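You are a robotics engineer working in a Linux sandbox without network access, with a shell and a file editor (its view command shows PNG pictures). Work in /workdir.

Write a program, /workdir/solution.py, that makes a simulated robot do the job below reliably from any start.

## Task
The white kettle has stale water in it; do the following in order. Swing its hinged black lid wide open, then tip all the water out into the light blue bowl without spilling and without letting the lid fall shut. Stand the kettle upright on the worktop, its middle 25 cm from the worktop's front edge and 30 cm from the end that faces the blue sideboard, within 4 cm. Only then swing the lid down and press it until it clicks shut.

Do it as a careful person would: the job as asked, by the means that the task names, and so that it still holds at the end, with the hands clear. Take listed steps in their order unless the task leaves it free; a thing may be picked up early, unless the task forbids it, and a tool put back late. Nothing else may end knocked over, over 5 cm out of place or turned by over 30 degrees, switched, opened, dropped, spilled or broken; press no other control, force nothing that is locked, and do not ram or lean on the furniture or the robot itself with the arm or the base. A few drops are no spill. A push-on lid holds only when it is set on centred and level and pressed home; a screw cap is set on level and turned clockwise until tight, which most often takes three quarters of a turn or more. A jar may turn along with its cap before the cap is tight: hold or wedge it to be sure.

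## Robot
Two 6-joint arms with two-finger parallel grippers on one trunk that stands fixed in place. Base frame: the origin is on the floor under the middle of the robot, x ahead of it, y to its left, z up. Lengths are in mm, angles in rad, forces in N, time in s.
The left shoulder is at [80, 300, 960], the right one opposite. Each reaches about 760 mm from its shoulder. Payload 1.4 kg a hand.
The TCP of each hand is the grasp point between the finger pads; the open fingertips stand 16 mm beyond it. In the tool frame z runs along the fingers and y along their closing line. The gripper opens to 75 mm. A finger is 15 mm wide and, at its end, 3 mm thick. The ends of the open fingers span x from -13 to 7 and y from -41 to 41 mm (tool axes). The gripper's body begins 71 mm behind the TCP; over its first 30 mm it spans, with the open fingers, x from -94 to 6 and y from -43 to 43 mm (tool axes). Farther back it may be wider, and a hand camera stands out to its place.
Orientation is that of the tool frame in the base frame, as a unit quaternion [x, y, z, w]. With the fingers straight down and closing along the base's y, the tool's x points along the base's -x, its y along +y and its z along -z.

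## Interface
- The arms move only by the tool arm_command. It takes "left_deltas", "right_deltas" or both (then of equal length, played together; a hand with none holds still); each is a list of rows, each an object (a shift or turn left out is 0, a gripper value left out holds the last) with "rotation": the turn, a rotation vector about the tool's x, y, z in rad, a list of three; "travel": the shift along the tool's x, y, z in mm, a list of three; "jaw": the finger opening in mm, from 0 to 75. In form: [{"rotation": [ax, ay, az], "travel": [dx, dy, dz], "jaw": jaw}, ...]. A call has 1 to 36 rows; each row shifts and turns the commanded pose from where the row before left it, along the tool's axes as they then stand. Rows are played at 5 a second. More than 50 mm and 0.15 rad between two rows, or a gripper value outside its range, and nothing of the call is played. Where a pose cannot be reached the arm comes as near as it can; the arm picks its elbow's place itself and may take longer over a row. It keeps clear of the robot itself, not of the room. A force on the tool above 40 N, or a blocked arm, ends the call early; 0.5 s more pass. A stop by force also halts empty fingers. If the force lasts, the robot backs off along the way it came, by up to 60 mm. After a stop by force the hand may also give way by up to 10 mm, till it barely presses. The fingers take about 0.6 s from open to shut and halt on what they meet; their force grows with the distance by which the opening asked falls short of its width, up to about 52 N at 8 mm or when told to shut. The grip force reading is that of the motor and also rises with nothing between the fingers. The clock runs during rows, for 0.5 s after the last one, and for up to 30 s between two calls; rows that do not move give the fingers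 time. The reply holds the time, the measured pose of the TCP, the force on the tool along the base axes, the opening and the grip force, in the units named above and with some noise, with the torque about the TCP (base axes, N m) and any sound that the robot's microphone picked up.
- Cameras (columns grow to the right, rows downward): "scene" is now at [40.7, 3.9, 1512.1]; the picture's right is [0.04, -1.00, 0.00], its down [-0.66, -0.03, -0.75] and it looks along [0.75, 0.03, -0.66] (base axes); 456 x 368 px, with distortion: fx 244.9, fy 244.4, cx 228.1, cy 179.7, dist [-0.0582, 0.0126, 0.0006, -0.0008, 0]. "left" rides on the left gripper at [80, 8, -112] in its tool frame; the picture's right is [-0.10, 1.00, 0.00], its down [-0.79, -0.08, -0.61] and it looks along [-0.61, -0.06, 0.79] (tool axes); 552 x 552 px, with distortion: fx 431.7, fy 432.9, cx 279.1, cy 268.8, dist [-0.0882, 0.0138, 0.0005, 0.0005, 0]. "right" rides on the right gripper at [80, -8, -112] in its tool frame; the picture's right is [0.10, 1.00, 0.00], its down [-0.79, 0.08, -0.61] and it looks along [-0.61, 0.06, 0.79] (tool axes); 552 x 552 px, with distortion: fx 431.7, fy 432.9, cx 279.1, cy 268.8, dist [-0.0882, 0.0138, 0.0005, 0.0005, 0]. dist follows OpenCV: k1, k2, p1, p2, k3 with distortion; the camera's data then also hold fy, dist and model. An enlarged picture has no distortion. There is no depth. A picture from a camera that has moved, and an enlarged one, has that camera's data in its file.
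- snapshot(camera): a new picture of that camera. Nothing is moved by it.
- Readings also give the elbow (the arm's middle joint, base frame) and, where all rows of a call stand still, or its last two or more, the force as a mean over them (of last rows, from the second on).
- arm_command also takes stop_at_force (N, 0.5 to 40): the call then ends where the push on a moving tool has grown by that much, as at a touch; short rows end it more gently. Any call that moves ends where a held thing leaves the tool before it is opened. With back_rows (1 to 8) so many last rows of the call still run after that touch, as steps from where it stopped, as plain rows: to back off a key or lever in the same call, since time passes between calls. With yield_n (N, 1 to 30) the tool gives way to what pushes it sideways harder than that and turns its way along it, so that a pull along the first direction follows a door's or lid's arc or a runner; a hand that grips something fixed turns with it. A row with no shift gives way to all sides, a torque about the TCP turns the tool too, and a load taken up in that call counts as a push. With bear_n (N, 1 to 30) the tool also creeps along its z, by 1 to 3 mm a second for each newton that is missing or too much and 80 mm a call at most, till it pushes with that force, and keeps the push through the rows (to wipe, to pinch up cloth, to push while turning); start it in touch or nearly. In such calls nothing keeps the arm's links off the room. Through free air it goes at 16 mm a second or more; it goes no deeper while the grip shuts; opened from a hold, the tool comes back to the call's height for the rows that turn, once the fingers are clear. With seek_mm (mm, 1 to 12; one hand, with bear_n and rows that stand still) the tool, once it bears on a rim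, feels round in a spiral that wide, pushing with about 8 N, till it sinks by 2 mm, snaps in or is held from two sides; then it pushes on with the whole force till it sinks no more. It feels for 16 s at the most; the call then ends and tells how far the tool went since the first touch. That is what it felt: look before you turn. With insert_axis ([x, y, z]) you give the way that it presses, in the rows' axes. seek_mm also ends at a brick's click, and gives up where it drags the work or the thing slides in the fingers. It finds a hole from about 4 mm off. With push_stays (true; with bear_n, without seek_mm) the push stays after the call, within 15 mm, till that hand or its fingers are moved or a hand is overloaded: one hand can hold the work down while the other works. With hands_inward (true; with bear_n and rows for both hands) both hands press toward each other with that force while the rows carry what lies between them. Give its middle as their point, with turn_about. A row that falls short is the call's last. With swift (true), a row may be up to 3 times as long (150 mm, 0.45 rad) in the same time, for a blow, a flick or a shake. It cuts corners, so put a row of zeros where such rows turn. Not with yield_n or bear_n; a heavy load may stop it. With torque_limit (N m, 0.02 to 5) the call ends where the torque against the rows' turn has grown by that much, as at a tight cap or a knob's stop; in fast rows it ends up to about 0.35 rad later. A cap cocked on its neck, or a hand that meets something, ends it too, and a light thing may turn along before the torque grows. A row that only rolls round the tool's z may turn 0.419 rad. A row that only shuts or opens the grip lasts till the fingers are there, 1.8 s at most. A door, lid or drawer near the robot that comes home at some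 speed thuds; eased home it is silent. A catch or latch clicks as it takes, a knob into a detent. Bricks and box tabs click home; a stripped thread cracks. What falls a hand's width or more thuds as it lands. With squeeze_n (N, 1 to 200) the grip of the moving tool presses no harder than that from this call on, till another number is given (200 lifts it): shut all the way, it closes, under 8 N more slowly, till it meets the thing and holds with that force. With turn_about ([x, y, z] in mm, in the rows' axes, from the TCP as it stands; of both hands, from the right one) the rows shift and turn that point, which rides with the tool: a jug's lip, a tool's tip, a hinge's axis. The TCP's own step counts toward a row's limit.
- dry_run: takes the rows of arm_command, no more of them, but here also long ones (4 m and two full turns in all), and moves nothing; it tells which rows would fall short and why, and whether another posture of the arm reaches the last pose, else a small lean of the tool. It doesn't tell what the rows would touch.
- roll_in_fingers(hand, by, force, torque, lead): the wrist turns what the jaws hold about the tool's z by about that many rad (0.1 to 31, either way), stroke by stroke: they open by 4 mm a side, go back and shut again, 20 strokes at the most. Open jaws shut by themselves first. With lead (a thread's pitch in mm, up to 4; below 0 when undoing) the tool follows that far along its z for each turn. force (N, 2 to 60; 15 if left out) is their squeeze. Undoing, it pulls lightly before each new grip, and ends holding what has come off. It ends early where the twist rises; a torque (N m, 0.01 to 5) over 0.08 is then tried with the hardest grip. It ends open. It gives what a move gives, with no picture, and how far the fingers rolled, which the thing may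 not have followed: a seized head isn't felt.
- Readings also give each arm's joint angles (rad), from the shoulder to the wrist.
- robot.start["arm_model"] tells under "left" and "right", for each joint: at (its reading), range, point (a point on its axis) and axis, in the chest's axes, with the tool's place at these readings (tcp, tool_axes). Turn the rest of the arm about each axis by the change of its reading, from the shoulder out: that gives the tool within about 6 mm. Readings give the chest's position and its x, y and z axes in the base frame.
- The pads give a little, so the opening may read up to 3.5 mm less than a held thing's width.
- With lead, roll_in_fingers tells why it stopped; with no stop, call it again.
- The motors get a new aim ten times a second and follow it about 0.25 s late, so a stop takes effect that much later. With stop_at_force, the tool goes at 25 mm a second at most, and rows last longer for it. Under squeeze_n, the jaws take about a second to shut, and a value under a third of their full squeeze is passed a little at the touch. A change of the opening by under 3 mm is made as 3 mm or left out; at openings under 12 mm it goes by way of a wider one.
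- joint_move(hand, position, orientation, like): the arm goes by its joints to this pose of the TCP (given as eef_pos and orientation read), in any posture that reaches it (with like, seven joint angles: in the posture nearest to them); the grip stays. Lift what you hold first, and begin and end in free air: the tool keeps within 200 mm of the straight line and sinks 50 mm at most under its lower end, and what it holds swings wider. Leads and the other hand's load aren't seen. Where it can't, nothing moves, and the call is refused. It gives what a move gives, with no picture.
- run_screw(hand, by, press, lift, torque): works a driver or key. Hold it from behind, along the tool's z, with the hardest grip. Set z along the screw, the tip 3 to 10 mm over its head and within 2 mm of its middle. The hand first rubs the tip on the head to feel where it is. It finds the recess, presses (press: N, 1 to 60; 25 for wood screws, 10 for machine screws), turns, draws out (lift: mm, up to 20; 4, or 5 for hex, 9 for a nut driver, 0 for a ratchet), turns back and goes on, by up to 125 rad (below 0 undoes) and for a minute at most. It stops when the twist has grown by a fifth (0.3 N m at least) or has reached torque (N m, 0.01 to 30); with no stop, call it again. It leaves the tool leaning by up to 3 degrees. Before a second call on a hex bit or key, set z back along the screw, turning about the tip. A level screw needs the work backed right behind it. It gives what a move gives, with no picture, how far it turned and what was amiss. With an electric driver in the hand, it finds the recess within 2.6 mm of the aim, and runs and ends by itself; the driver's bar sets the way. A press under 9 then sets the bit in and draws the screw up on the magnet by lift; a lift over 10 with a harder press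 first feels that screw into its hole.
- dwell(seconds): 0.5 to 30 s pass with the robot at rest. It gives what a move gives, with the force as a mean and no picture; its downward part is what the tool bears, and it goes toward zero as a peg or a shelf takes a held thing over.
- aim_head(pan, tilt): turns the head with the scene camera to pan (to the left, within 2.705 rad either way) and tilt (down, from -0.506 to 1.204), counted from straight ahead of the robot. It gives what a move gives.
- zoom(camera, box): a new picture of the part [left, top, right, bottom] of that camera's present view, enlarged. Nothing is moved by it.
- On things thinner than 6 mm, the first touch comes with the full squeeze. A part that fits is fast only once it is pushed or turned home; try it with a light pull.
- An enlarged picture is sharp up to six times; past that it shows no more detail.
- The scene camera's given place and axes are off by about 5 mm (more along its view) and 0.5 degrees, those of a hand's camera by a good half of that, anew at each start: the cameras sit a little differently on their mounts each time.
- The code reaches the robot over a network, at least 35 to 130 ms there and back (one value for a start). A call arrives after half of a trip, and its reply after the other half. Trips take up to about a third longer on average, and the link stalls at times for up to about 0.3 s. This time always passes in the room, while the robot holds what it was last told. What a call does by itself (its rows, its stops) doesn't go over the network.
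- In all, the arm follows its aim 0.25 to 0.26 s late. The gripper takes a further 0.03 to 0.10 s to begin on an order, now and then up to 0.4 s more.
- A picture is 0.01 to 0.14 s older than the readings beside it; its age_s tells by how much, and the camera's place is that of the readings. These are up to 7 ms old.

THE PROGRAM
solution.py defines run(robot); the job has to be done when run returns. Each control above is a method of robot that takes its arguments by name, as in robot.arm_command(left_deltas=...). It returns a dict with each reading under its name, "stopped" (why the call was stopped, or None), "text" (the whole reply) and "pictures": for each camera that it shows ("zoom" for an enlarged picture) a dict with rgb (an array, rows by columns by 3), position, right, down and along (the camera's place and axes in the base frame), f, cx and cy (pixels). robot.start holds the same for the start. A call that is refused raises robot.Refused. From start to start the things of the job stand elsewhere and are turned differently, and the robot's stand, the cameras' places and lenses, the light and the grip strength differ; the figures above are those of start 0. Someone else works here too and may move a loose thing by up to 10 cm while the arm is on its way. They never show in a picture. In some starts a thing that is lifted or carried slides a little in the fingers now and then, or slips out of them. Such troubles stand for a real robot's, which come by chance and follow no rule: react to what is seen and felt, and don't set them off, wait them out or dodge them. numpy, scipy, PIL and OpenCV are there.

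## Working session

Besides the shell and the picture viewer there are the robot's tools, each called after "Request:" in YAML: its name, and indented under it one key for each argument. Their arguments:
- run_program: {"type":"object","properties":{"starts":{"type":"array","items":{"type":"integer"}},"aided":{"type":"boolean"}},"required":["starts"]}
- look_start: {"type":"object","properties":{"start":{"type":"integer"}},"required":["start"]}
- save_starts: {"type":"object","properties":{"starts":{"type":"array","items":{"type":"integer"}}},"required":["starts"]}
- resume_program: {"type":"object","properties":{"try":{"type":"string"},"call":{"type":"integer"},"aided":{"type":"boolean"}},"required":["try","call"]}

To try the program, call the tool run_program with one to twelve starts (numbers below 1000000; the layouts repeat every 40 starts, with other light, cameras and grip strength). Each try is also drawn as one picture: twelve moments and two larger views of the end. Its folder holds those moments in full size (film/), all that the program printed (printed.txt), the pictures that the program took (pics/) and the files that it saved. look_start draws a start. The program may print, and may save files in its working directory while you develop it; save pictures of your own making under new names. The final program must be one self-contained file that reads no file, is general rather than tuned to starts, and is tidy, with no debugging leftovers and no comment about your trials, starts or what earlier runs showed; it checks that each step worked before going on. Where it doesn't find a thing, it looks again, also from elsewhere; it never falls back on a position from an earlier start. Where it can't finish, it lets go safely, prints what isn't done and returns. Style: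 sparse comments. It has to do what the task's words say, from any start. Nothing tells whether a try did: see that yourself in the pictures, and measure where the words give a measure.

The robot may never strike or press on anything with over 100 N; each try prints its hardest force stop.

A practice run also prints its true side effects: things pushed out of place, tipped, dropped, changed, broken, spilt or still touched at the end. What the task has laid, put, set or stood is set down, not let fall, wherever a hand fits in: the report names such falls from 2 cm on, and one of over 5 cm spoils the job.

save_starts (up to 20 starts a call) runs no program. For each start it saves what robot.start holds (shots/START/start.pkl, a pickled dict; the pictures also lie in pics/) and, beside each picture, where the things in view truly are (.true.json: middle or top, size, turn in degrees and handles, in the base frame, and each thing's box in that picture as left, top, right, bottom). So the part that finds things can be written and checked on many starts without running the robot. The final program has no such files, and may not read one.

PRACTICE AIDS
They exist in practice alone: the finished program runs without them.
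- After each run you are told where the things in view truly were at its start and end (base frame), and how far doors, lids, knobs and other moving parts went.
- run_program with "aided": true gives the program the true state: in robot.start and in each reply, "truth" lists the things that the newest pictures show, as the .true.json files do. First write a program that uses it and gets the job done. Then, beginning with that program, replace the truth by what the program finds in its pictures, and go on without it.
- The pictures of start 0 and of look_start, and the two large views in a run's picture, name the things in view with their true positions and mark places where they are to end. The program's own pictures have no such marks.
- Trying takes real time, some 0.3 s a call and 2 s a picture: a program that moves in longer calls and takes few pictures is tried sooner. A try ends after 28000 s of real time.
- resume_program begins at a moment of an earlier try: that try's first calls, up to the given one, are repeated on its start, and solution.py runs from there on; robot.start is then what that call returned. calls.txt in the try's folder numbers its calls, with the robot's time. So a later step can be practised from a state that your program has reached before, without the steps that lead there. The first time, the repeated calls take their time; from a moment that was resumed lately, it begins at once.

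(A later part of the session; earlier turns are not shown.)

```bash
cd /workdir && cat src/c_vis.py
```

```text
# ---------------------------------------------------------------- seeing

def project(pic, pts):
    d = pts - np.asarray(pic["position"])
    depth = np.maximum(d @ pic["along"], 1.0)
    x, y = d @ pic["right"] / depth, d @ pic["down"] / depth
    if pic.get("dist") is not None:
        k1, k2, p1, p2, k3 = pic["dist"]
        r2 = x * x + y * y
        g = 1 + r2 * (k1 + r2 * (k2 + r2 * k3))
        x, y = x * g + 2 * p1 * x * y + p2 * (r2 + 2 * x * x), y * g + p1 * (r2 + 2 * y * y) + 2 * p2 * x * y
    return np.stack([pic["f"] * x + pic["cx"], pic.get("fy", pic["f"]) * y + pic["cy"]], -1)


def sample(image, uv):
    return map_coordinates(image, [uv[..., 1], uv[..., 0]], order=1, cval=np.nan)


def masked(pic, image):
    return np.where(pic["hidden"], np.nan, image) if "hidden" in pic else image


def blurred(pic):
    return cv2.GaussianBlur(pic["rgb"].astype(np.float32), (0, 0), 0.8)


def lightness(pic):
    return masked(pic, np.log(blurred(pic).max(2) + 25))


def hide(pic, centres, radii):
    """Marks what these balls cover in the picture as not to be used."""
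    mask = pic.get("hidden", np.zeros(pic["rgb"].shape[:2], bool)).astype(np.uint8)
    depths = (centres - pic["position"]) @ pic["along"]
    for (u, v), radius, depth in zip(project(pic, centres), radii, depths):
        if depth > 100 and max(abs(u), abs(v)) < 5000:
            cv2.circle(mask, (int(u), int(v)), int(pic["f"] * radius / depth), 1, -1)
    pic["hidden"] = mask > 0


def hide_fingers(pic, tool, opening):
    mask = np.zeros(pic["rgb"].shape[:2], np.uint8)
    finger = np.array([[x, opening / 2 + y, z] for z, back, out in ((16, -6, 3), (-10, -16, 11), (-62, -45, 28))
                       for x in (back, 7) for y in (0, out)])
    body = np.array(list(itertools.product((-94, 7), (-70, 70), (-68, -110))))
    for corners in (finger, finger * [1, -1, 1], body):
        uv = np.clip(project(pic, move(tool, corners)), -2000, 2000)
        cv2.fillConvexPoly(mask, cv2.convexHull(uv.astype(np.int32)), 1)
    pic["hidden"] = cv2.dilate(mask, np.ones((17, 17), np.uint8)) > 0


def mean_seen(values, axis=-1):
    """Mean in which unseen samples count for a little less than nothing was found there."""
    seen = np.isfinite(values)
    return np.nansum(values, axis) / (0.7 * seen.sum(axis) + 0.3 * seen.shape[axis])


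def flat_grid(xs, ys):
    return np.stack(np.meshgrid(xs, ys, [TOP], indexing="ij"), -1).reshape(-1, 3)


def find_worktop(pic):
    """The frame of the worktop's front corner by the sideboard (x to the back, y off its end), and its score."""
    light = lightness(pic)

    def drop(pts, outward, scale):
        step = sample(light, project(pic, pts - 4 * outward)) - sample(light, project(pic, pts + 4 * outward))
        return np.tanh(step / scale)

    along = np.arange(-350, 330, 6.0)[:, None]
    xs, slants = np.arange(330, 640, 1.0), np.arange(-8, 8.1, 0.5) * DEG
    fronts = []
    for back in level(slants):
        edge = xs[:, None, None] * X + along * np.cross(Z, back) + TOP * Z
        fronts.append(mean_seen(drop(edge, -back, 0.15) + drop(edge - SLAB * Z, -back, 0.15)) / 2)
    i, j = np.unravel_index(np.argmax(fronts), np.shape(fronts))
    front = pose(rot(Z, slants[i]), (xs[j], 0, TOP))
    middle = move(front, flat_grid(range(10, 200, 10), range(-150, 250, 10)) - TOP * Z)
    ys, outward = np.arange(200, 700, 1.0), front[:3, 1]
    edge = move(front, ys[:, None, None] * Y + np.arange(10, 330, 5.0)[:, None] * X)
    shade = sample(light, project(pic, edge - 8 * outward)) - np.nanmedian(sample(light, project(pic, middle)))
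    ends = mean_seen(drop(edge, outward, 0.4) * (abs(shade) < 0.45))
    return front @ pose(p=ys[np.argmax(ends)] * Y), min(fronts[i][j], ends.max())


def blueness(pic):
    """Near 1 on the bowl's light blue, near 0 on everything else."""
    rgb = blurred(pic) + 4
    grey = rgb[rgb.min(2) > np.percentile(rgb.min(2), 55)]
    r, g, b = np.moveaxis(np.log(rgb / np.median(grey, axis=0)), -1, 0)
    blue = np.clip((b - r) / 0.3, 0, 1)
    return masked(pic, blue * np.clip(((g - r) / np.maximum(b - r, 0.1) - 0.4) / 0.15, 0, 1) * np.clip((g + 1.0) / 0.3, 0, 1))


def bowl_outline(place, eye):
    out = level(np.arange(72) * 5 * DEG)
    rim = BOWL[-1, 0] * out + BOWL[-1, 1] * Z
    far = (out * unit(eye - place - rim)).sum(1) < 0.1
    pts, normals = contour(BOWL_SHELL, eye - place)
    return np.vstack([rim[far], pts]), np.vstack([out[far], normals])


def find_bowl(pic, places):
    """The best of the places for the bowl, refined, and how well it fits (0 to 1)."""
    blue, eye = blueness(pic), np.asarray(pic["position"])
    disc = revolved(np.array([[20, 82], [50, 82], [75, 82.0]]), 17).reshape(-1, 3)
    place = places[np.argmax(mean_seen(sample(blue, project(pic, places[:, None] + disc))))]
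    for reach, step, band in ((36, 4, 8), (6, 1, 3)):
        pts, normals = bowl_outline(place, eye)
        offsets = np.arange(-reach, reach + 1, step)
        near = flat_grid(place[0] + offsets, place[1] + offsets)
        inner, outer = (sample(blue, project(pic, near[:, None] + pts + s * band * normals)) for s in (-1, 1))
        scores = mean_seen(inner - outer)
        place = near[np.argmax(scores)]
    return place, scores.max()


def kettle_spots(pic, places, count=3):
    """The places that look most like a white body between a dark top and a dark foot."""
    light = lightness(pic)
    light = np.clip((light - np.nanpercentile(light, 75) + 0.55) / 0.35, -1, 1)
    toward = np.arctan2(*(np.asarray(pic["position"]) - places).T[1::-1])[:, None]

    def shade(radius, height, spread):
        pts = places[:, None] + radius * level(toward + np.linspace(-spread, spread, 11)) + height * Z
        return mean_seen(sample(light, project(pic, pts)))

    white = shade(66, 160, 1) + shade(71, 100, 1) + shade(77, 45, 1) + shade(98, 0, 1)
    scores = white / 2 - shade(42, 200, 2.8) - shade(20, 200, 2.8) - shade(78, 7, 1)
    spots = []
    for _ in range(count):
        spots.append(places[np.argmax(scores)])
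        scores[np.linalg.norm(places - spots[-1], axis=1) < 60] = -9
    return spots


def contrast(image, pic, pts, normals, offsets, band):
    inner, outer = (sample(image, project(pic, offsets[:, None] + pts + s * band * normals)) for s in (-1, 1))
    return mean_seen(np.clip(outer - inner, -0.5, 0.5))


def guess_kettle(pic, spot):
    """Coarse poses and lid angles for a kettle near the spot, the likeliest first."""
    image, guesses = lightness(pic), []
    offsets = flat_grid(range(-20, 21, 4), range(-20, 21, 4)) - TOP * Z
    for yaw, lid in itertools.product(np.arange(24) * 15 * DEG, (0, OPEN / 2, OPEN)):
        K = standing(*spot[:2], yaw)
        pts, normals, _, _ = outline(K, lid, pic["position"])
        scores = contrast(image, pic, move(K, pts), normals @ K[:3, :3].T, offsets, 5) * len(pts) ** 0.3
        guesses.append((scores.max(), shifted(K, offsets[np.argmax(scores)]), lid))
    return [guess[1:] for guess in sorted(guesses, key=lambda guess: -guess[0])]


def find_edges(image, uv, n, reach):
    """The offset along n of the best dark-to-light edge at each point, and its strength."""
    s = np.arange(-reach - 2, reach + 2.1, 0.5)
    v = sample(image, uv[:, None] + n[:, None] * s[:, None])
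    s, rows = s[3:-3], np.arange(len(uv))
    rise = np.nan_to_num(v[:, 6:] - v[:, :-6])
    best = np.argmax(np.minimum(rise, 0.5 + 0.3 * rise) * (1 - 0.4 * (s / reach) ** 2), axis=1)
    slope = np.nan_to_num(np.exp(v[:, 5:-1]) - np.exp(v[:, 1:-5]))
    near = abs(np.arange(len(s)) - best[:, None]) <= 3
    peak = np.clip(np.argmax(np.where(near, slope, -1), axis=1), 1, len(s) - 2)
    a, b, c = (slope[rows, peak + i] for i in (-1, 0, 1))
    return s[peak] + 0.5 * np.clip(0.5 * (a - c) / np.minimum(a - 2 * b + c, -1e-6), -1, 1), rise[rows, best]


def fit_kettle(pic, K0, lid0, spread, about, search=0):
    """Refines pose and lid angle on the picture's edges; also gives the share of the outline found.

    spread tells how far off the guess may be: in shift, in turn about the given point, in lid angle.
    search is how many pixels the whole outline may be off in the picture.
    """
    image, spread, x = lightness(pic), np.asarray(spread, float), np.zeros(7)

    def placed(y):
        R = rot(y[3:6] * spread[3:6], 1)
        return pose(R, about - R @ about + y[:3] * spread[:3]) @ K0, lid0 + y[6] * spread[6]

    for reach in (12, 8, 5, 3, 3):
        K, lid = placed(x)
        pts, normals, tangents, names = outline(K, lid, pic["position"])
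        uv = project(pic, move(K, pts))
        n = unit((project(pic, move(K, pts + tangents)) - uv)[:, ::-1] * [1, -1])
        n *= np.sign(((project(pic, move(K, pts + normals)) - uv) * n).sum(1, keepdims=True))
        offset = np.zeros(2)
        if search and reach == 12:
            g = np.arange(-search, search + 1, 3.0)
            grid = np.stack(np.meshgrid(g, g), -1).reshape(-1, 1, 2)
            rise = sample(image, uv + grid + 4 * n) - sample(image, uv + grid - 4 * n)
            offset = grid[np.argmax(np.clip(np.nan_to_num(rise), -0.6, 0.6).sum(1)), 0]
        d, strength = find_edges(image, uv + offset, n, reach)
        target, weight = uv + offset + n * d[:, None], np.clip((strength - 0.12) / 0.3, 0, 1)
        hinged = np.isin(names, ("lid", "knob"))[:, None]

        def misses(y):
            T, angle = placed(y)
            return ((project(pic, move(T, np.where(hinged, move(swing(angle - lid), pts), pts))) - target) * n).sum(1)

        for i in range(6):
            r = misses(x)
            J = np.column_stack([(misses(x + e * 1e-3) - r) / 1e-3 for e in np.eye(7)])
            w = weight / (1 + (r / (reach / 4 + (np.linalg.norm(offset) + reach) / 4 ** i)) ** 2) ** 2 / 9
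            x = x - np.linalg.solve(J.T @ (J * w[:, None]) + np.eye(7), J.T @ (w * r) + x)
    found = ((abs(misses(x)) < 2) & (weight > 0.3)).sum()
    return *placed(x), found / (np.isfinite(sample(image, uv)).sum() + 10)
```

```bash
cd /workdir && cat src/d_plan.py src/e_arm.py
```

```text
# ---------------------------------------------------------------- planning

BACK = 350.0  # farther from the front edge than this, other things stand on the worktop
STAND_OFFS = (125, 65)
HIGH = 125.0  # the kettle's foot passes over the bowl at this height
LOW = 30.0
TILTS = np.array([20, 45, 65, 80, 92, 110]) * DEG
LIP_HEIGHTS = np.array([216, 104, 60, 36, 25, 22])


def knob_grasp(azimuth, down):
    R = pointing(azimuth, down)
    return pose(R, KNOB + Z - 3 * R[:, 2])


def handle_grasp(azimuth, down=3 * DEG):
    R = pointing(azimuth, down)
    return pose(R, BAR + 14 * R[:, 2])


def weight_in(grasp):
    return move(np.linalg.inv(grasp), WEIGHT_AT)


LID_GRASPS = [(hand, knob_grasp((90 + askew) * DEG, down * DEG), abs(askew) / 200 + 0.2 * (hand == "right"))
              for hand in SIDE for askew in (0, -12, 12, 24) for down in (2, 8)]
TWIST_GRASPS = [(hand, knob_grasp(azimuth * DEG, down * DEG))
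                for hand in SIDE for azimuth in range(-130, 131, 10) for down in (8, 2)]
POUR_GRASP = handle_grasp(110 * DEG)
CARRY_GRASPS = [(hand, handle_grasp(side * (90 + askew) * DEG), askew / 100 + 0.2 * (side < 0))
                for hand in SIDE for side in (1, -1) for askew in (0, 15, 30)]


def stands_about(point, span, step, yaws=np.arange(-150, -39, 10) * DEG):
    offsets = np.arange(-span, span + 1, step)
    return np.array([standing(point[0] + dx, point[1] + dy, yaw) for dx in offsets for dy in offsets for yaw in yaws])


def pouring(bowl, heading, lean, aside, tilt):
    """The kettle tipped toward a heading, its handle leaning to the robot, its lip over the bowl."""
    ahead = level(heading)
    near = np.cross(Z, ahead)
    R = rot(near, tilt) @ rot(Z, heading - lean - np.pi)
    lip = bowl + (BOWL[-1, 1] + np.interp(tilt, TILTS, LIP_HEIGHTS)) * Z - 20 * ahead + aside * near
    return pose(R, lip - R @ LIP)


class Scene:
    """What was last seen, and what can be done there. Marks are 1 for easy and 0 for not possible."""

    def __init__(self, corner, bowl, kettle, lid):
        self.corner, self.bowl, self.kettle, self.lid = corner, bowl, kettle, lid
        self.goal = move(corner, 250 * X - 300 * Y)

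    def room(self, centres, radii, lifted=True):
        """A mark for how well these balls keep off the bowl, the worktop and the things at its back."""
        x, y, z = np.moveaxis(move(np.linalg.inv(self.corner), centres), -1, 0)
        out = np.linalg.norm((centres - self.bowl)[..., :2], axis=-1) - np.interp(z, BOWL[:, 1], BOWL[:, 0])
        over = z - BOWL[-1, 1]
        free = np.where(out > 0, np.hypot(out, np.maximum(over, 0)), over)
        if lifted:
            free = np.minimum(free, np.max([z, -x, y], axis=0))
        behind = np.maximum(BACK - x, z - 300) - radii
        return np.minimum((free - radii - 3) / 25, np.maximum(0.6 + behind / 60, 0.2 + behind / 500)).min(-1)

    def arm_mark(self, hand, T, load_at=None):
        return np.minimum(comfort(hand, T, load_at), self.room(*arm_balls(hand, T)))

    def stand_mark(self, K):
        x, y, _ = np.moveaxis((np.linalg.inv(self.corner) @ K)[..., :3, 3], -1, 0)
        return np.minimum(self.room(move(K, KETTLE_BALLS[:, :3]), KETTLE_BALLS[:, 3], False), (np.minimum(x, -y) - 40) / 50)

    def grasp_mark(self, hand, T, load_at=None):
        return np.min([self.arm_mark(hand, T, load_at)] + [self.arm_mark(hand, backed(T, d)) for d in STAND_OFFS], axis=0)

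    def lid_marks(self, K):
        return np.array([np.min([self.grasp_mark(hand, K @ swing(a) @ grasp) for a in (0, OPEN)]
                                + [comfort(hand, K @ swing(OPEN / 2) @ grasp)], axis=0).clip(max=1) - fuss
                         for hand, grasp, fuss in LID_GRASPS])

    def lift_mark(self, hand, K, grasp):
        return np.minimum(self.grasp_mark(hand, K @ grasp, weight_in(grasp)),
                          comfort(hand, shifted(K, LOW * Z) @ grasp, weight_in(grasp)))

    def ready_mark(self, K):
        """How well the lid can be opened and the kettle be taken up for pouring."""
        mark = self.lift_mark("right", K, POUR_GRASP)
        return mark if self.lid > OPEN / 2 else np.minimum(mark, self.lid_marks(K).max(0))

    def over(self, hand, K, grasp):
        """A pose high enough to pass the bowl, as nearly above a stand as reach and room allow."""
        shifts = np.array([d * level(a * DEG) for d in range(0, 160, 15) for a in (150, 180, 210, 240)])
        ways = np.array([[shifted(K, shift * u + (LOW + (HIGH - LOW) * u) * Z) for u in (0.25, 0.5, 0.75, 1)] for shift in shifts])
        marks = np.minimum(self.arm_mark(hand, ways @ grasp, weight_in(grasp)),
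                           self.room(move(ways, KETTLE_BALLS[:, :3]), KETTLE_BALLS[:, 3], False))
        scores = marks.clip(max=0.7).mean(1) + marks.clip(max=0.7).min(1) - np.linalg.norm(shifts, axis=1) / 600
        return ways[np.argmax(scores), -1]


    def ready_stands(self):
        stands = stands_about(self.kettle[:3, 3], 150, 30)
        way = np.linalg.norm(stands[:, :3, 3] - self.kettle[:3, 3], axis=1)
        return stands, np.minimum(self.ready_mark(stands), self.stand_mark(stands)).clip(max=1) - way / 300

    def handier_stands(self):
        """Ready stands and, as a second choice, stands nearer to both hands."""
        stands, marks = self.ready_stands()
        near = stands_about(self.corner[0, 3] * X + 130 * X + 80 * Y, 40, 20, yaw_of(self.kettle) + np.linspace(-0.6, 0.6, 5))
        return np.r_[stands, near], np.r_[marks, self.stand_mark(near)], np.r_[0 * marks, np.ones(len(near))]

    def goal_stands(self):
        """Poses at the goal, or a little off it, marked by how well the lid can be shut there."""
        stands = stands_about(self.goal, 12, 6)
        way = np.linalg.norm(stands[:, :3, 3] - self.goal, axis=1)
        stands = stands @ pose(p=-MIDDLE)
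        return stands, np.minimum(self.lid_marks(stands).max(0), self.stand_mark(stands)), way / 40

    def off_goal(self):
        return np.linalg.norm((move(self.kettle, MIDDLE) - self.goal)[:2])

    def plan_carry(self, stands, marks, costs=0):
        """The hand, the grasp and the one of the stands that go best together, with their mark."""
        plans = []
        for hand, grasp, fuss in CARRY_GRASPS:
            start = self.lift_mark(hand, self.kettle, grasp)
            if start > 0:
                both = np.minimum(np.minimum(marks, self.lift_mark(hand, stands, grasp)), min(start, 1))
                turn = abs(wrap(np.arctan2(stands[:, 1, 0], stands[:, 0, 0]) - yaw_of(self.kettle)))
                scores = both - costs - fuss - turn / 20 - 9 * (both < 0)
                plans.append((scores.max(), hand, grasp, stands[np.argmax(scores)]))
        if not plans or max(plan[0] for plan in plans) < -5:
            raise Setback("no hand can carry the kettle from where it stands")
        return max(plans, key=lambda plan: plan[0])[1:]

    def plan_set_down(self, hand, grasp):
        """Where this hand stands the kettle: at the goal, or where the left hand can take it on."""
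        stands, marks, costs = self.goal_stands()
        direct = np.minimum(marks, self.lift_mark(hand, stands, grasp)).clip(max=1)
        if direct.max() > 0.25:
            return stands[np.argmax(direct - costs - 9 * (direct < 0.25))]
        stands = stands_about(self.goal - 60 * X, 120, 20)
        onward = np.max([self.lift_mark("left", stands, g).clip(max=1) - fuss for _, g, fuss in CARRY_GRASPS[:3]], axis=0)
        marks = np.min([onward, self.lift_mark(hand, stands, grasp), self.stand_mark(stands)], axis=0)
        return stands[np.argmax(marks - np.linalg.norm(stands[:, :3, 3] - self.goal, axis=1) / 400)]

    def plan_twist(self):
        """The hand, its grasp on the knob and the kettle's poses for one stroke toward a ready stand, or None."""
        stands, marks = self.ready_stands()
        K, target = self.kettle, stands[np.argmax(marks)]
        way, short = (target - K)[:3, 3], wrap(yaw_of(target) - yaw_of(K))
        u, plans = np.linspace(0, 1, 49), []
        for turn in (short, short - np.copysign(2 * np.pi, short)):
            # The kettle slides without tipping only while it also turns, so a long way asks for a wiggle.
            yaws = turn * u + max(np.linalg.norm(way) / 40 - abs(turn), 0) / 4 * np.sin(2 * np.pi * u)
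            gone = np.r_[0, np.cumsum(abs(np.diff(yaws)) + 1e-6)]
            route = np.array([standing(*(K[:3, 3] + way * g / gone[-1])[:2], yaw_of(K) + a) for g, a in zip(gone, yaws)])
            marks = np.array([self.grasp_mark(hand, route @ grasp) for hand, grasp in TWIST_GRASPS])
            lasting = np.minimum.accumulate(marks, axis=1).clip(max=1)
            scores = np.where(lasting > 0.1, u + 0.4 * (u == 1) + 0.3 * lasting, -9)
            scores -= np.array([[0.1 * (hand == "right")] for hand, _ in TWIST_GRASPS])
            i, end = np.unravel_index(np.argmax(scores), scores.shape)
            if gone[end] > 12 * DEG or end == len(u) - 1:
                throughout = minimum_filter1d(marks, int(20 * DEG / gone[1].clip(0.01)) + 2, axis=1).max(0).min()
                mark = min(self.stand_mark(route).min(), 0.6) + np.clip(4 * throughout, 0, 1) - abs(turn) / 8
                plans.append((mark, *TWIST_GRASPS[i], route[:end + 1]))
        return max(plans, key=lambda plan: plan[0])[1:] if plans else None

    def plan_pour(self, grasp):
        """Heading, lean and offset for pouring with this grasp, the last tilt, and their mark."""
        options = np.array(list(itertools.product(np.arange(40, 126, 7.5) * DEG, np.arange(0, 46, 5) * DEG,
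                                                  (0, 22, 33, 42), np.array([109, 105]) * DEG)))
        K = np.array([[pouring(self.bowl, *option[:3], tilt) for tilt in (TILTS[0], TILTS[2], option[3])]
                      for option in options])
        marks = np.minimum(self.arm_mark("right", K @ grasp, weight_in(grasp)).min(1), 0.8)
        room = self.room(move(K, KETTLE_BALLS[:, :3]), KETTLE_BALLS[:, 3]).min(1).clip(max=0.7)
        costs = options[:, 1] / (50 * DEG) + (options[:, 2] / 75) ** 2 + (110 * DEG - options[:, 3]) / (30 * DEG)
        best = np.argmax(marks + 0.5 * room - costs - 3 * (marks < 0.1))
        return options[best], marks[best]

    def plan_travel(self, hand, A, B):
        """Stages for an empty hand from one pose to another, clear of the kettle and all else."""
        def mark(start, end):
            T = samples(by_joints(hand, start, end))[1:]
            centres, radii = arm_balls(hand, T)
            off = np.min(depth_in(move(np.linalg.inv(self.kettle), centres), self.lid), axis=0) - radii
            return min(off.min() / 45, self.room(centres, radii).min(), 1)

        far = max(A, B, key=lambda T: T[0, 3])
        vias = [shifted(backed(far, d), h * Z) for d in (30, 90) for h in (0, 70, 140)]
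        routes = [(mark(A, B) + 0.1, [B])]
        routes += [(min(mark(A, via), mark(via, B)), [via, B]) for via in vias if comfort(hand, via) > 0.2]
        return max(routes, key=lambda route: route[0])[1]


# ---------------------------------------------------------------- moving

class Link:
    """Calls the robot and keeps its latest readings."""

    def __init__(self, robot):
        self.robot, self.reading = robot, dict(robot.start)

    def __call__(self, control, **arguments):
        try:
            reply = getattr(self.robot, control)(**arguments)
        except self.robot.Refused as refusal:
            raise Setback(f"{control} was refused: {refusal}")
        self.reading.update(reply)
        return reply


class Arm:
    """The joints are soft, so the command is bent against the load and against the miss that is left."""

    def __init__(self, link, hand):
        self.link, self.hand = link, hand
        self.aim = self.command = self.pose
        self.load, self.load_at, self.trim = 0.0, np.zeros(3), np.zeros(6)
        self.grasp = None  # the tool in the kettle's frame, while the handle is held
        self.clicked = False
        self.park = pose(pointing(-SIDE[hand] * 50 * DEG, 20 * DEG),
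                         arm_foot(hand) + 330 * level(-SIDE[hand] * 50 * DEG) + 170 * Z)

    def read(self, name):
        return self.link.reading[f"{self.hand}_{name}"]

    @property
    def pose(self):
        return pose(Rotation.from_quat(self.read("orientation")).as_matrix(), self.read("eef_pos"))

    @property
    def kettle(self):
        return self.pose @ np.linalg.inv(self.grasp)

    def holds(self):
        return abs(self.read("gripper_width") - THICK) < 4.5

    def bent(self):
        q = inverse(self.hand, self.aim)[0] - self.load * sag(self.hand, self.aim, self.load_at) + self.trim
        return forward(self.hand, np.clip(q, LIMITS[:, 0] + 0.015, LIMITS[:, 1] - 0.015))

    def check(self, reply):
        self.clicked |= "click" in reply["text"]
        if reply["stopped"] or "out of reach" in reply["text"]:
            self.aim = self.command = self.pose
            self.trim = np.zeros(6)
            raise Setback(reply["stopped"] or "a pose was out of reach")

    def step(self):
        """A short move by the joints to the present aim."""
        command = self.bent()
        reply = self.link("joint_move", hand=self.hand, position=command[:3, 3].tolist(), like=self.read("joint angles"),
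                          orientation=Rotation.from_matrix(command[:3, :3]).as_quat().tolist())
        self.command = command
        self.check(reply)

    def send(self, commands, jaw=None, **options):
        rows = []
        for target in commands:
            start, (distance, turn) = self.command, gap(self.command, target)
            count = int(max(distance / 48, turn / 0.145)) + 1
            for i in range(count):
                last, self.command = self.command, blend(start, target, (i + 1) / count)
                rows.append({"travel": (last[:3, :3].T @ (self.command - last)[:3, 3]).tolist(),
                             "rotation": turn_between(last, self.command).tolist()})
        if jaw is not None:
            rows[0]["jaw"] = jaw
        for i in range(0, len(rows), 36):
            self.check(self.link("arm_command", **{f"{self.hand}_deltas": rows[i:i + 36]}, **options))

    def glide(self, curve, pace=1.0, jaw=None, load=0.0, trim=None):
        """Follows a curve of poses from rest to rest, while load and trim go over to new values."""
        rows = int(length_of(curve) / pace + 8 * abs(load - self.load))
        changes = (self.load, load), (self.trim, self.trim if trim is None else trim)
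        calls = rows // 34 + 1
        for call in range(calls):
            commands = []
            for u in (call + eased(max(rows // calls, 4))) / calls:
                self.aim, self.load, self.trim = curve(u), *(a + (b - a) * u for a, b in changes)
                commands.append(self.bent())
            self.send(commands, jaw)

    def go(self, T, **options):
        self.glide(straight(self.aim, T), **options)

    def bear(self, curve, pace=1.0, load=None):
        """Follows a curve with the kettle, in short joint moves, since rows would take its sag for a block.

        Given a load, it takes the weight up or hands it over; else it takes off the miss as it goes.
        """
        first, trim = self.load, self.trim
        count = int(length_of(curve) / pace + (0 if load is None else 8 * abs(load - first))) + 1
        for u in np.arange(1, count + 1) / count:
            if load is None:
                self.load, self.trim = self.corrected(0.25)
            else:
                self.load, self.trim = first + (load - first) * u, trim * (1 - u * (load < first))
            self.aim = curve(u)
            self.step()
            if not self.holds():
                raise Setback("the kettle has slipped from the fingers")

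    def corrected(self, gain):
        """Load and trim that would take this share off the present miss."""
        miss = inverse(self.hand, self.aim)[0] - inverse(self.hand, self.pose)[0]
        give = sag(self.hand, self.aim, self.load_at)
        more = -miss @ give / (give @ give) if self.load > 0.3 else 0.0
        return np.clip(self.load + gain * more, 0, 1.6), np.clip(self.trim + gain * (miss + more * give), -0.1, 0.1)

    def jaws(self, opening, **options):
        self.send([self.command], opening, **options)

    def let_go(self, opening):
        """Takes the strain off the joints, so that the hand does not spring, and opens the fingers."""
        self.grasp = None
        self.go(self.pose, trim=np.zeros(6))
        self.jaws(opening)
```

```bash
cd /workdir && cat src/f_job.py src/z_dev.py
```

```text
# ---------------------------------------------------------------- the job

VIEWS = ((-0.12, 0.72), (0.3, 0.78), (-0.5, 0.78), (0.1, 0.6))
NEAR_GOAL = 19.0
SLIPS = [pose(R, BAR - R @ BAR) for R in [rot(axis, angle * DEG) for axis, angles in
                                          ((Z, (9, -9, 18, -18, 28, -28)), (Y, (-8, -16)), (X, (8, -8, 16, -16)))
                                          for angle in angles]] + [pose(p=-d * Z) for d in (15, 30)]


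class Job:
    def __init__(self, robot):
        self.link = Link(robot)
        self.arms = {hand: Arm(self.link, hand) for hand in SIDE}
        self.scene = self.overview = self.view = self.corner = None
        self.emptied = self.latched = False

    # -- looking

    def without_robot(self, pic):
        pic = dict(pic)
        for arm in self.arms.values():
            centres, radii = arm_balls(arm.hand, arm.pose)
            hide(pic, centres, radii + 4)
        return pic

    def turn_head(self, view):
        if view != self.view:
            self.link("aim_head", pan=view[0], tilt=view[1])
        self.view = view
        self.overview = self.without_robot(self.link("snapshot", camera="scene")["pictures"]["scene"])

    def close_up(self, point, size):
        height, width = self.overview["rgb"].shape[:2]
        depth = (point - self.overview["position"]) @ self.overview["along"]
        half = np.minimum(self.overview["f"] * size / depth * np.array([1.24, 1]), [width / 2, height / 2])
        middle = np.clip(project(self.overview, point), half, [width, height] - half)
        box = np.r_[middle - half, middle + half].round().astype(int).tolist()
        return self.without_robot(self.link("zoom", camera="scene", box=box)["pictures"]["zoom"])

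    def places(self):
        return move(self.corner, flat_grid(range(40, 420, 8), range(-950, -30, 8)) - TOP * Z)

    def find_kettle(self):
        for spot in kettle_spots(self.overview, self.places()):
            pic = self.close_up(spot + 140 * Z, 200)
            fits = [fit_kettle(pic, K, lid, [15, 15, 2, 0.005, 0.005, 0.2, 0.25], K[:3, 3])
                    for K, lid in guess_kettle(pic, spot)[:5]]
            K, lid, share = max(fits, key=lambda fit: fit[2])
            if share > 0.5:
                return standing(*K[:2, 3], yaw_of(K)), np.clip(lid, 0, OPEN)
        return None

    def look(self):
        """Finds the worktop, the bowl and the kettle, if need be with the head turned elsewhere."""
        bowl = kettle = None
        for view in VIEWS:
            self.turn_head(view)
            if self.corner is None:
                corner, score = find_worktop(self.overview)
                if score < 0.3:
                    continue
                self.corner = corner
            if bowl is None:
                place, score = find_bowl(self.overview, self.places())
                bowl = place if score > 0.3 else None
            kettle = kettle or self.find_kettle()
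            if bowl is not None and kettle:
                self.scene = Scene(self.corner, bowl, *kettle)
                if view != VIEWS[0]:
                    self.turn_head(VIEWS[0])
                return
        raise Setback("the worktop, the bowl or the upright kettle is not to be seen")

    def watch(self, arm, bowl_too=False):
        """Sees how the kettle sits in the hand, and where the bowl is now."""
        middle = move(arm.kettle, 130 * Z + 20 * X)
        pic = self.close_up((middle + self.scene.bowl + 50 * Z) / 2, 300) if bowl_too else self.close_up(middle, 220)
        K, tcp, spread = arm.kettle, arm.pose[:3, 3], [7, 7, 7, 0.08, 0.08, 0.08, 0.05]
        fits = [fit_kettle(pic, K, self.scene.lid, spread, tcp, 15)]
        if fits[0][2] < 0.55:
            fits += [fit_kettle(pic, K @ slip, self.scene.lid, spread, tcp, 15) for slip in SLIPS]
        K, _, share = max(fits, key=lambda fit: fit[2])
        if share > 0.4:
            arm.grasp = np.linalg.inv(K) @ arm.pose
            arm.load_at = weight_in(arm.grasp)
        if bowl_too:
            hide(pic, move(arm.kettle, KETTLE_BALLS[:, :3]), KETTLE_BALLS[:, 3] + 14)
            near = flat_grid(*(np.arange(-150, 151, 8) + c for c in self.scene.bowl[:2]))
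            place, score = find_bowl(pic, near)
            if score > 0.25:
                self.scene.bowl = place

    # -- taking and leaving

    def travel(self, arm, T, jaw=None):
        for stage in self.scene.plan_travel(arm.hand, arm.aim, T) if self.scene else [T]:
            arm.glide(by_joints(arm.hand, arm.aim, stage), pace=1.6, jaw=jaw, trim=np.zeros(6))

    def take(self, arm, grasp, on_lid, opening, squeeze):
        """Closes in by the hand's camera and grips; gives the kettle's pose and lid angle as the arm reads them."""
        K, lid = self.scene.kettle, self.scene.lid

        def target(distance):
            return backed(K @ swing(lid * on_lid) @ grasp, distance)

        self.travel(arm, target(STAND_OFFS[0]), jaw=75)
        for distance, shift, turn, search in zip(STAND_OFFS, (9, 4), (0.05, 0.02), (51, 12)):
            if distance < STAND_OFFS[0]:
                arm.go(target(distance))
            pic = dict(self.link("snapshot", camera=arm.hand)["pictures"][arm.hand])
            hide_fingers(pic, arm.pose, arm.read("gripper_width"))
            K, lid, share = fit_kettle(pic, K, lid, [shift] * 3 + [turn] * 3 + [0.01], arm.pose[:3, 3], search)
            if share < 0.4:
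                raise Setback("the kettle is no longer where it was seen")
        arm.go(target(25), jaw=opening, pace=0.7)
        arm.go(target(0), pace=0.4, trim=arm.corrected(0.9)[1])
        if gap(arm.pose, arm.aim)[0] > 12:
            raise Setback("the fingers met something on their way in")
        arm.jaws(0, squeeze_n=squeeze)
        if not arm.holds():
            raise Setback("the fingers missed their hold")
        return K, lid

    def withdraw(self, arm):
        """Stands down what the hand carries, lets go and parks the arm out of the view."""
        if gap(arm.aim, arm.park)[0] < 1:
            return
        if arm.grasp is not None and arm.holds():
            self.stand_down(arm, self.scene.plan_set_down(arm.hand, arm.grasp))
        if arm.read("gripper_width") < 38:
            arm.let_go(50)
        if arm.aim[2, 2] < -0.9:
            arm.go(pose(pointing(0, 70 * DEG), arm_foot(arm.hand) + (190, -30 * SIDE[arm.hand], 90)), pace=2)
        elif arm.aim[0, 3] > 380:
            arm.go(backed(arm.aim, 100))
        self.travel(arm, arm.park)
        arm.step()

    def take_up(self, arm, grasp):
        self.take(arm, grasp, False, 55, 200)
        K = self.scene.kettle
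        arm.grasp = np.linalg.inv(K) @ arm.aim
        arm.load_at = weight_in(arm.grasp)
        arm.bear(straight(arm.aim, shifted(arm.aim, LOW / 2 * Z)), load=0.85 if self.emptied else 1.0)
        self.bring(arm, shifted(K, LOW * Z), pace=0.2)
        self.watch(arm)

    def bring(self, arm, K, pace=1.0):
        """Moves the held kettle straight to a pose."""
        self.steer(arm, lambda start: straight(start, K), pace)

    def steer(self, arm, path, pace):
        """Moves the held kettle along path(its present pose), taking off the miss on the way."""
        curve = path(arm.aim @ np.linalg.inv(arm.grasp))
        arm.bear(lambda u: curve(u) @ arm.grasp, pace)

    def stand_down(self, arm, K):
        """Brings the held kettle over a stand, above the bowl if it is high, and lowers it onto it."""
        if arm.kettle[2, 3] > TOP + 2.5 * LOW:
            now = arm.kettle
            self.bring(arm, pose(rot(Z, yaw_of(K)), (*now[:2, 3], max(now[2, 3], TOP + HIGH))) if tilt_of(now) > 30 * DEG else now)
            self.bring(arm, self.scene.over(arm.hand, K, arm.grasp))
        for height in (LOW + 10, LOW / 2):
            self.watch(arm)
            self.bring(arm, shifted(K, height * Z), pace=0.6)
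        arm.bear(straight(arm.aim, shifted(K, -2 * Z) @ arm.grasp), pace=0.5, load=0.0)
        self.scene.kettle = K
        arm.let_go(55)

    # -- the steps

    def twist(self, hand, grasp, route):
        """One stroke that turns and slides the kettle on the worktop, held by its knob."""
        arm = self.arms[hand]
        K, _ = self.take(arm, grasp, True, 45, 200)
        top, held = move(K, KNOB[2] * Z), arm.aim
        steps = np.c_[route[:, :3, 3] - route[0, :3, 3], np.unwrap([yaw_of(T) for T in route]) - yaw_of(route[0])]

        def stroke(u):
            *shift, turn = (np.interp(u, np.linspace(0, 1, len(steps)), column) for column in steps.T)
            return pose(rot(Z, turn), top + shift - rot(Z, turn) @ top) @ held

        arm.glide(stroke, pace=0.8)
        self.scene.kettle = route[-1]
        arm.let_go(45)

    def carry(self, *stands):
        hand, grasp, K = self.scene.plan_carry(*stands)
        self.take_up(self.arms[hand], grasp)
        self.stand_down(self.arms[hand], K)

    def make_ready(self):
        """Turns or moves the kettle till its lid and its handle are in easy reach."""
        stroke = self.scene.lid < 8 * DEG and self.scene.plan_twist()
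        if stroke:
            self.twist(*stroke)
        else:
            self.carry(*self.scene.handier_stands())

    def swing_lid(self, to):
        """Takes the lid by its knob and swings it; gives the arm, still holding, and its pose by lid angle."""
        marks = self.scene.lid_marks(self.scene.kettle)
        hand, grasp, _ = LID_GRASPS[np.argmax(marks)]
        arm = self.arms[hand]
        K, lid = self.take(arm, grasp, True, 42, 25)
        arm.clicked = False
        arm.glide(lambda u: K @ swing(lid + (to - lid) * u) @ grasp, pace=0.8)
        if not arm.holds():
            raise Setback("the knob has slipped from the fingers")
        self.scene.lid = np.clip(to, 0, OPEN)
        return arm

    def open_lid(self):
        self.swing_lid(OPEN + 3 * DEG).let_go(45)

    def shut_lid(self):
        arm = self.swing_lid(2 * DEG)
        arm.load_at = np.zeros(3)
        for press in (0.3, 0.5):
            arm.go(arm.aim, load=-press)
            if arm.clicked:
                break
        self.latched = arm.clicked
        arm.let_go(45)
        if not self.latched:
            raise Setback("the lid did not click")

    def pour(self):
        arm, scene = self.arms["right"], self.scene
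        self.take_up(arm, POUR_GRASP)
        self.bring(arm, scene.over("right", scene.kettle, arm.grasp))
        self.turn_head(self.view)
        hide(self.overview, move(arm.kettle, KETTLE_BALLS[:, :3]), KETTLE_BALLS[:, 3] + 14)
        place, score = find_bowl(self.overview, self.places())
        if score > 0.3:
            scene.bowl = place
        self.watch(arm)
        (heading, lean, aside, last), _ = scene.plan_pour(arm.grasp)

        def tip(start, end, pace):
            def path(K):
                first = pouring(scene.bowl, heading, lean, aside, start)
                return lambda u: blend(K, first, min(3 * u, 1)) @ np.linalg.inv(first) @ pouring(
                    scene.bowl, heading, lean, aside, start + (end - start) * u)
            self.steer(arm, path, pace)

        self.bring(arm, pouring(scene.bowl, heading, lean, aside, TILTS[0]))
        tilts = np.r_[TILTS[0], np.array([42, 60, 72, 82, 90, 97, 103]) * DEG, last]
        for start, end in zip(tilts, tilts[1:]):
            self.watch(arm, bowl_too=start < 65 * DEG)
            tip(start, end, 0.7 if end < 65 * DEG else 0.3)
        time.sleep(4)
        self.watch(arm)
        self.emptied = tilt_of(arm.kettle) > 101 * DEG
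        tip(last, 70 * DEG, 0.6)
        tip(70 * DEG, TILTS[0], 0.8)
        self.watch(arm)
        self.stand_down(arm, scene.plan_set_down("right", arm.grasp))

    def next_step(self):
        """The step that is due by what was last seen, or None when all is done."""
        scene = self.scene
        if not self.emptied:
            if scene.ready_mark(scene.kettle) < 0.35:
                return self.make_ready
            return self.open_lid if scene.lid < OPEN - 7 * DEG else self.pour
        if self.latched and scene.lid < 8 * DEG and scene.off_goal() < 30:
            return None
        if scene.off_goal() > NEAR_GOAL or scene.lid_marks(scene.kettle).max() < 0:
            return lambda: self.carry(*scene.goal_stands())
        return self.shut_lid


def run(robot):
    job, setbacks = Job(robot), 0
    for _ in range(24):
        try:
            for arm in job.arms.values():
                job.withdraw(arm)
            if setbacks > 7:
                break
            job.look()
            step = job.next_step()
            if step is None:
                print("Done: the kettle is empty, stands on its place, and its lid has clicked shut.")
                return
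            step()
        except Setback as setback:
            setbacks += 1
            print(f"Setback: {setback}.")
    print("Not done:", "standing the kettle on its place and shutting the lid." if job.emptied else
          "emptying the kettle, standing it on its place and shutting the lid.")


# ---------------------------------------------------------------- development logging
import pickle, traceback
np.set_printoptions(precision=2, suppress=True, linewidth=200)
DEV = dict(truth={}, fits=[], job=None, moves=[])
def _trueK():
    tr = DEV['truth']
    if 'kettle' not in tr or 'kettle lid' not in tr: return None
    k = tr['kettle']; l = tr['kettle lid']
    if k['tilt'] == 0 and k['centre'][2] < 1010:
        R = rot(Z, np.radians(k['yaw'])); c = (np.array(k['centre']) - 28 * R[:, 0] + np.array(l['pivot']) - 58 * R[:, 0]) / 2; c[2] = 910
        return pose(R, c)
    A = np.array([[28, 0, 98.], [58, 0, 199], [58, 100, 199], [121.7, 0, 113]]); B = np.array([k['centre'], l['pivot'], np.array(l['pivot']) + 100 * unit(np.array(l['axis'])), k['handles'][0]], float)
    R = Rotation.align_vectors(B - B.mean(0), A - A.mean(0))[0].as_matrix()
    return pose(R, B.mean(0) - R @ A.mean(0))
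def _k(K): return f"({K[0,3]:.0f},{K[1,3]:.0f},{K[2,3]-TOP:.0f} y{yaw_of(K)/DEG:.0f} t{tilt_of(K)/DEG:.0f})"
def _e(A, B, p): return f"{(move(A,p)-move(B,p)).round().astype(int)}{np.degrees(Rotation.from_matrix(A[:3,:3]@B[:3,:3].T).as_rotvec()).round().astype(int)}"
_call = Link.__call__
def _link(self, control, **a):
    r = _call(self, control, **a); DEV['n'] = DEV.get('n', 0) + 1
    for t in r.get('truth', []): DEV['truth'][t['name']] = t
    if control in ('arm_command', 'joint_move'):
        h = a.get('hand') or ('left' if 'left_deltas' in a else 'right'); arm = DEV['job'].arms[h]
        extra = [l for l in r['text'].split('\n') if not l.startswith(('left_', 'right_', 'chest', 'head', 'clock', 'left joints', 'right joints', 'stops so'))]
        cmd = arm.bent() if control == 'joint_move' else arm.command; lag = gap(arm.pose, cmd)[0]
        DEV['moves'].append(dict(h=h, aim=arm.aim, cmd=cmd, pose=arm.pose, load=arm.load, load_at=arm.load_at, F=r[h + '_force'], stop=r['stopped']))
        if control == 'joint_move' and 'true' not in extra and DEV['truth'] and arm.grasp is not None:
            K = _trueK(); G = np.linalg.inv(K) @ arm.pose; z = G[:3, 2]; g = -K[2, :3]
            extra.append(f"| z{K[2,3]-TOP:.0f} t{tilt_of(K)/DEG:.0f} ln{np.degrees(np.arctan2(g[1],-g[0])):.0f} lid{DEV['truth']['kettle lid']['now']} b{np.degrees(np.arctan2(z[1],z[0]))%360-90:.0f} p{-np.degrees(np.arcsin(z[2])):.0f}")
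        print(f"   #{DEV['n']} t{r['clock']:.0f} {h[0]} {len(a.get(h + '_deltas', []))}r p{arm.pose[:3,3].round().astype(int)} e{_e(arm.pose, arm.aim, np.zeros(3))} ld{arm.load:.2f} lag{lag:.0f} F{np.round(r[h+'_force']).astype(int)} w{r[h+'_gripper_width']}", *[x[:200] for x in extra])
    return r
Link.__call__ = _link
_fit = fit_kettle
def fit_kettle(pic, K0, lid0, spread, about, search=0):
    K, lid, share = _fit(pic, K0, lid0, spread, about, search)
    rec = dict(K0=K0, lid0=lid0, spread=spread, about=about, search=search, K=K, lid=lid, share=share)
    if not DEV['fits'] or DEV['fits'][-1]['src'] is not pic['rgb']:
        small = {k: v for k, v in pic.items() if k not in ('rgb', 'hidden')}
        DEV['fits'].append(dict(src=pic['rgb'], pic=small, png=cv2.imencode('.jpg', pic['rgb'], [1, 96])[1], hidden=np.packbits(pic['hidden']), true=_trueK(), truth=dict(DEV['truth']), n=DEV['n'], tries=[]))
    DEV['fits'][-1]['tries'].append(rec)
    if search in (51, 12): print(f"  hand fit share {share:.2f} moved {_e(K, K0, KNOB)} lid {lid/DEG:.0f}")
    return K, lid, share
for _name in ('find_worktop', 'find_bowl'):
    def _w(*a, _f=globals()[_name], _name=_name):
        r = _f(*a); p = r[0] if r[0].ndim == 1 else r[0][:3, 3]
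        print(f"  {_name} {p[:2].round()} score {r[1]:.2f}", DEV['truth'].get('bowl', {}).get('centre', '') if _name == 'find_bowl' else round(yaw_of(r[0]) / DEG, 1)); return r
    globals()[_name] = _w
def _after(name, self, a):
    T = _trueK(); lid = DEV['truth'].get('kettle lid', {}).get('now')
    shares = sorted((round(float(t['share']), 2) for t in DEV['fits'][-1]['tries']), reverse=True)[:3] if DEV['fits'] else ''
    if name == 'look':
        s = self.scene; print(f"LOOK K{_k(s.kettle)} lid {s.lid/DEG:.0f} shares {shares} goal {s.goal[:2].round()} off {s.off_goal():.0f} ready {s.ready_mark(s.kettle):.2f}", f"| true {_k(T)} lid {lid}" if T is not None else '')
    if name == 'watch':
        arm = a[0]; t = DEV['fits'][-1]['tries']; K = arm.kettle
        print(f"  watch K{_k(K)} lip-bowl {(move(K,LIP)-self.scene.bowl).round()} shares {shares} moved {_e(K, t[0]['K0'], LIP)}", f"| true {_k(T)} err {_e(K, T, LIP)} lid {lid}" if T is not None else '')
for _name in ('look', 'watch', 'twist', 'carry', 'open_lid', 'shut_lid', 'pour', 'stand_down', 'take_up'):
    def _w(self, *a, _f=getattr(Job, _name), _name=_name, **k):
        if _name not in ('look', 'watch'): print(_name.upper(), *[_k(x) for x in a if isinstance(x, np.ndarray) and x.shape == (4, 4) and _name == 'stand_down'], (a[0] + _k(a[2][-1])) if _name == 'twist' else '')
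        r = _f(self, *a, **k); _after(_name, self, a); return r
    setattr(Job, _name, _w)
_plan_pour = Scene.plan_pour
def _pp(self, g):
    r = _plan_pour(self, g); print('  plan_pour', r[0] / [DEG, DEG, 1, DEG], round(r[1], 2)); return r
Scene.plan_pour = _pp
_init = Job.__init__
def _i(self, robot):
    _init(self, robot); DEV['job'] = self
Job.__init__ = _i
_run = run
def run(robot):
    try: _run(robot)
    except Exception: traceback.print_exc()
    for f in DEV['fits']: f.pop('src')
    pickle.dump(dict(fits=DEV['fits'], moves=DEV['moves']), open('log.pkl', 'wb'))
```

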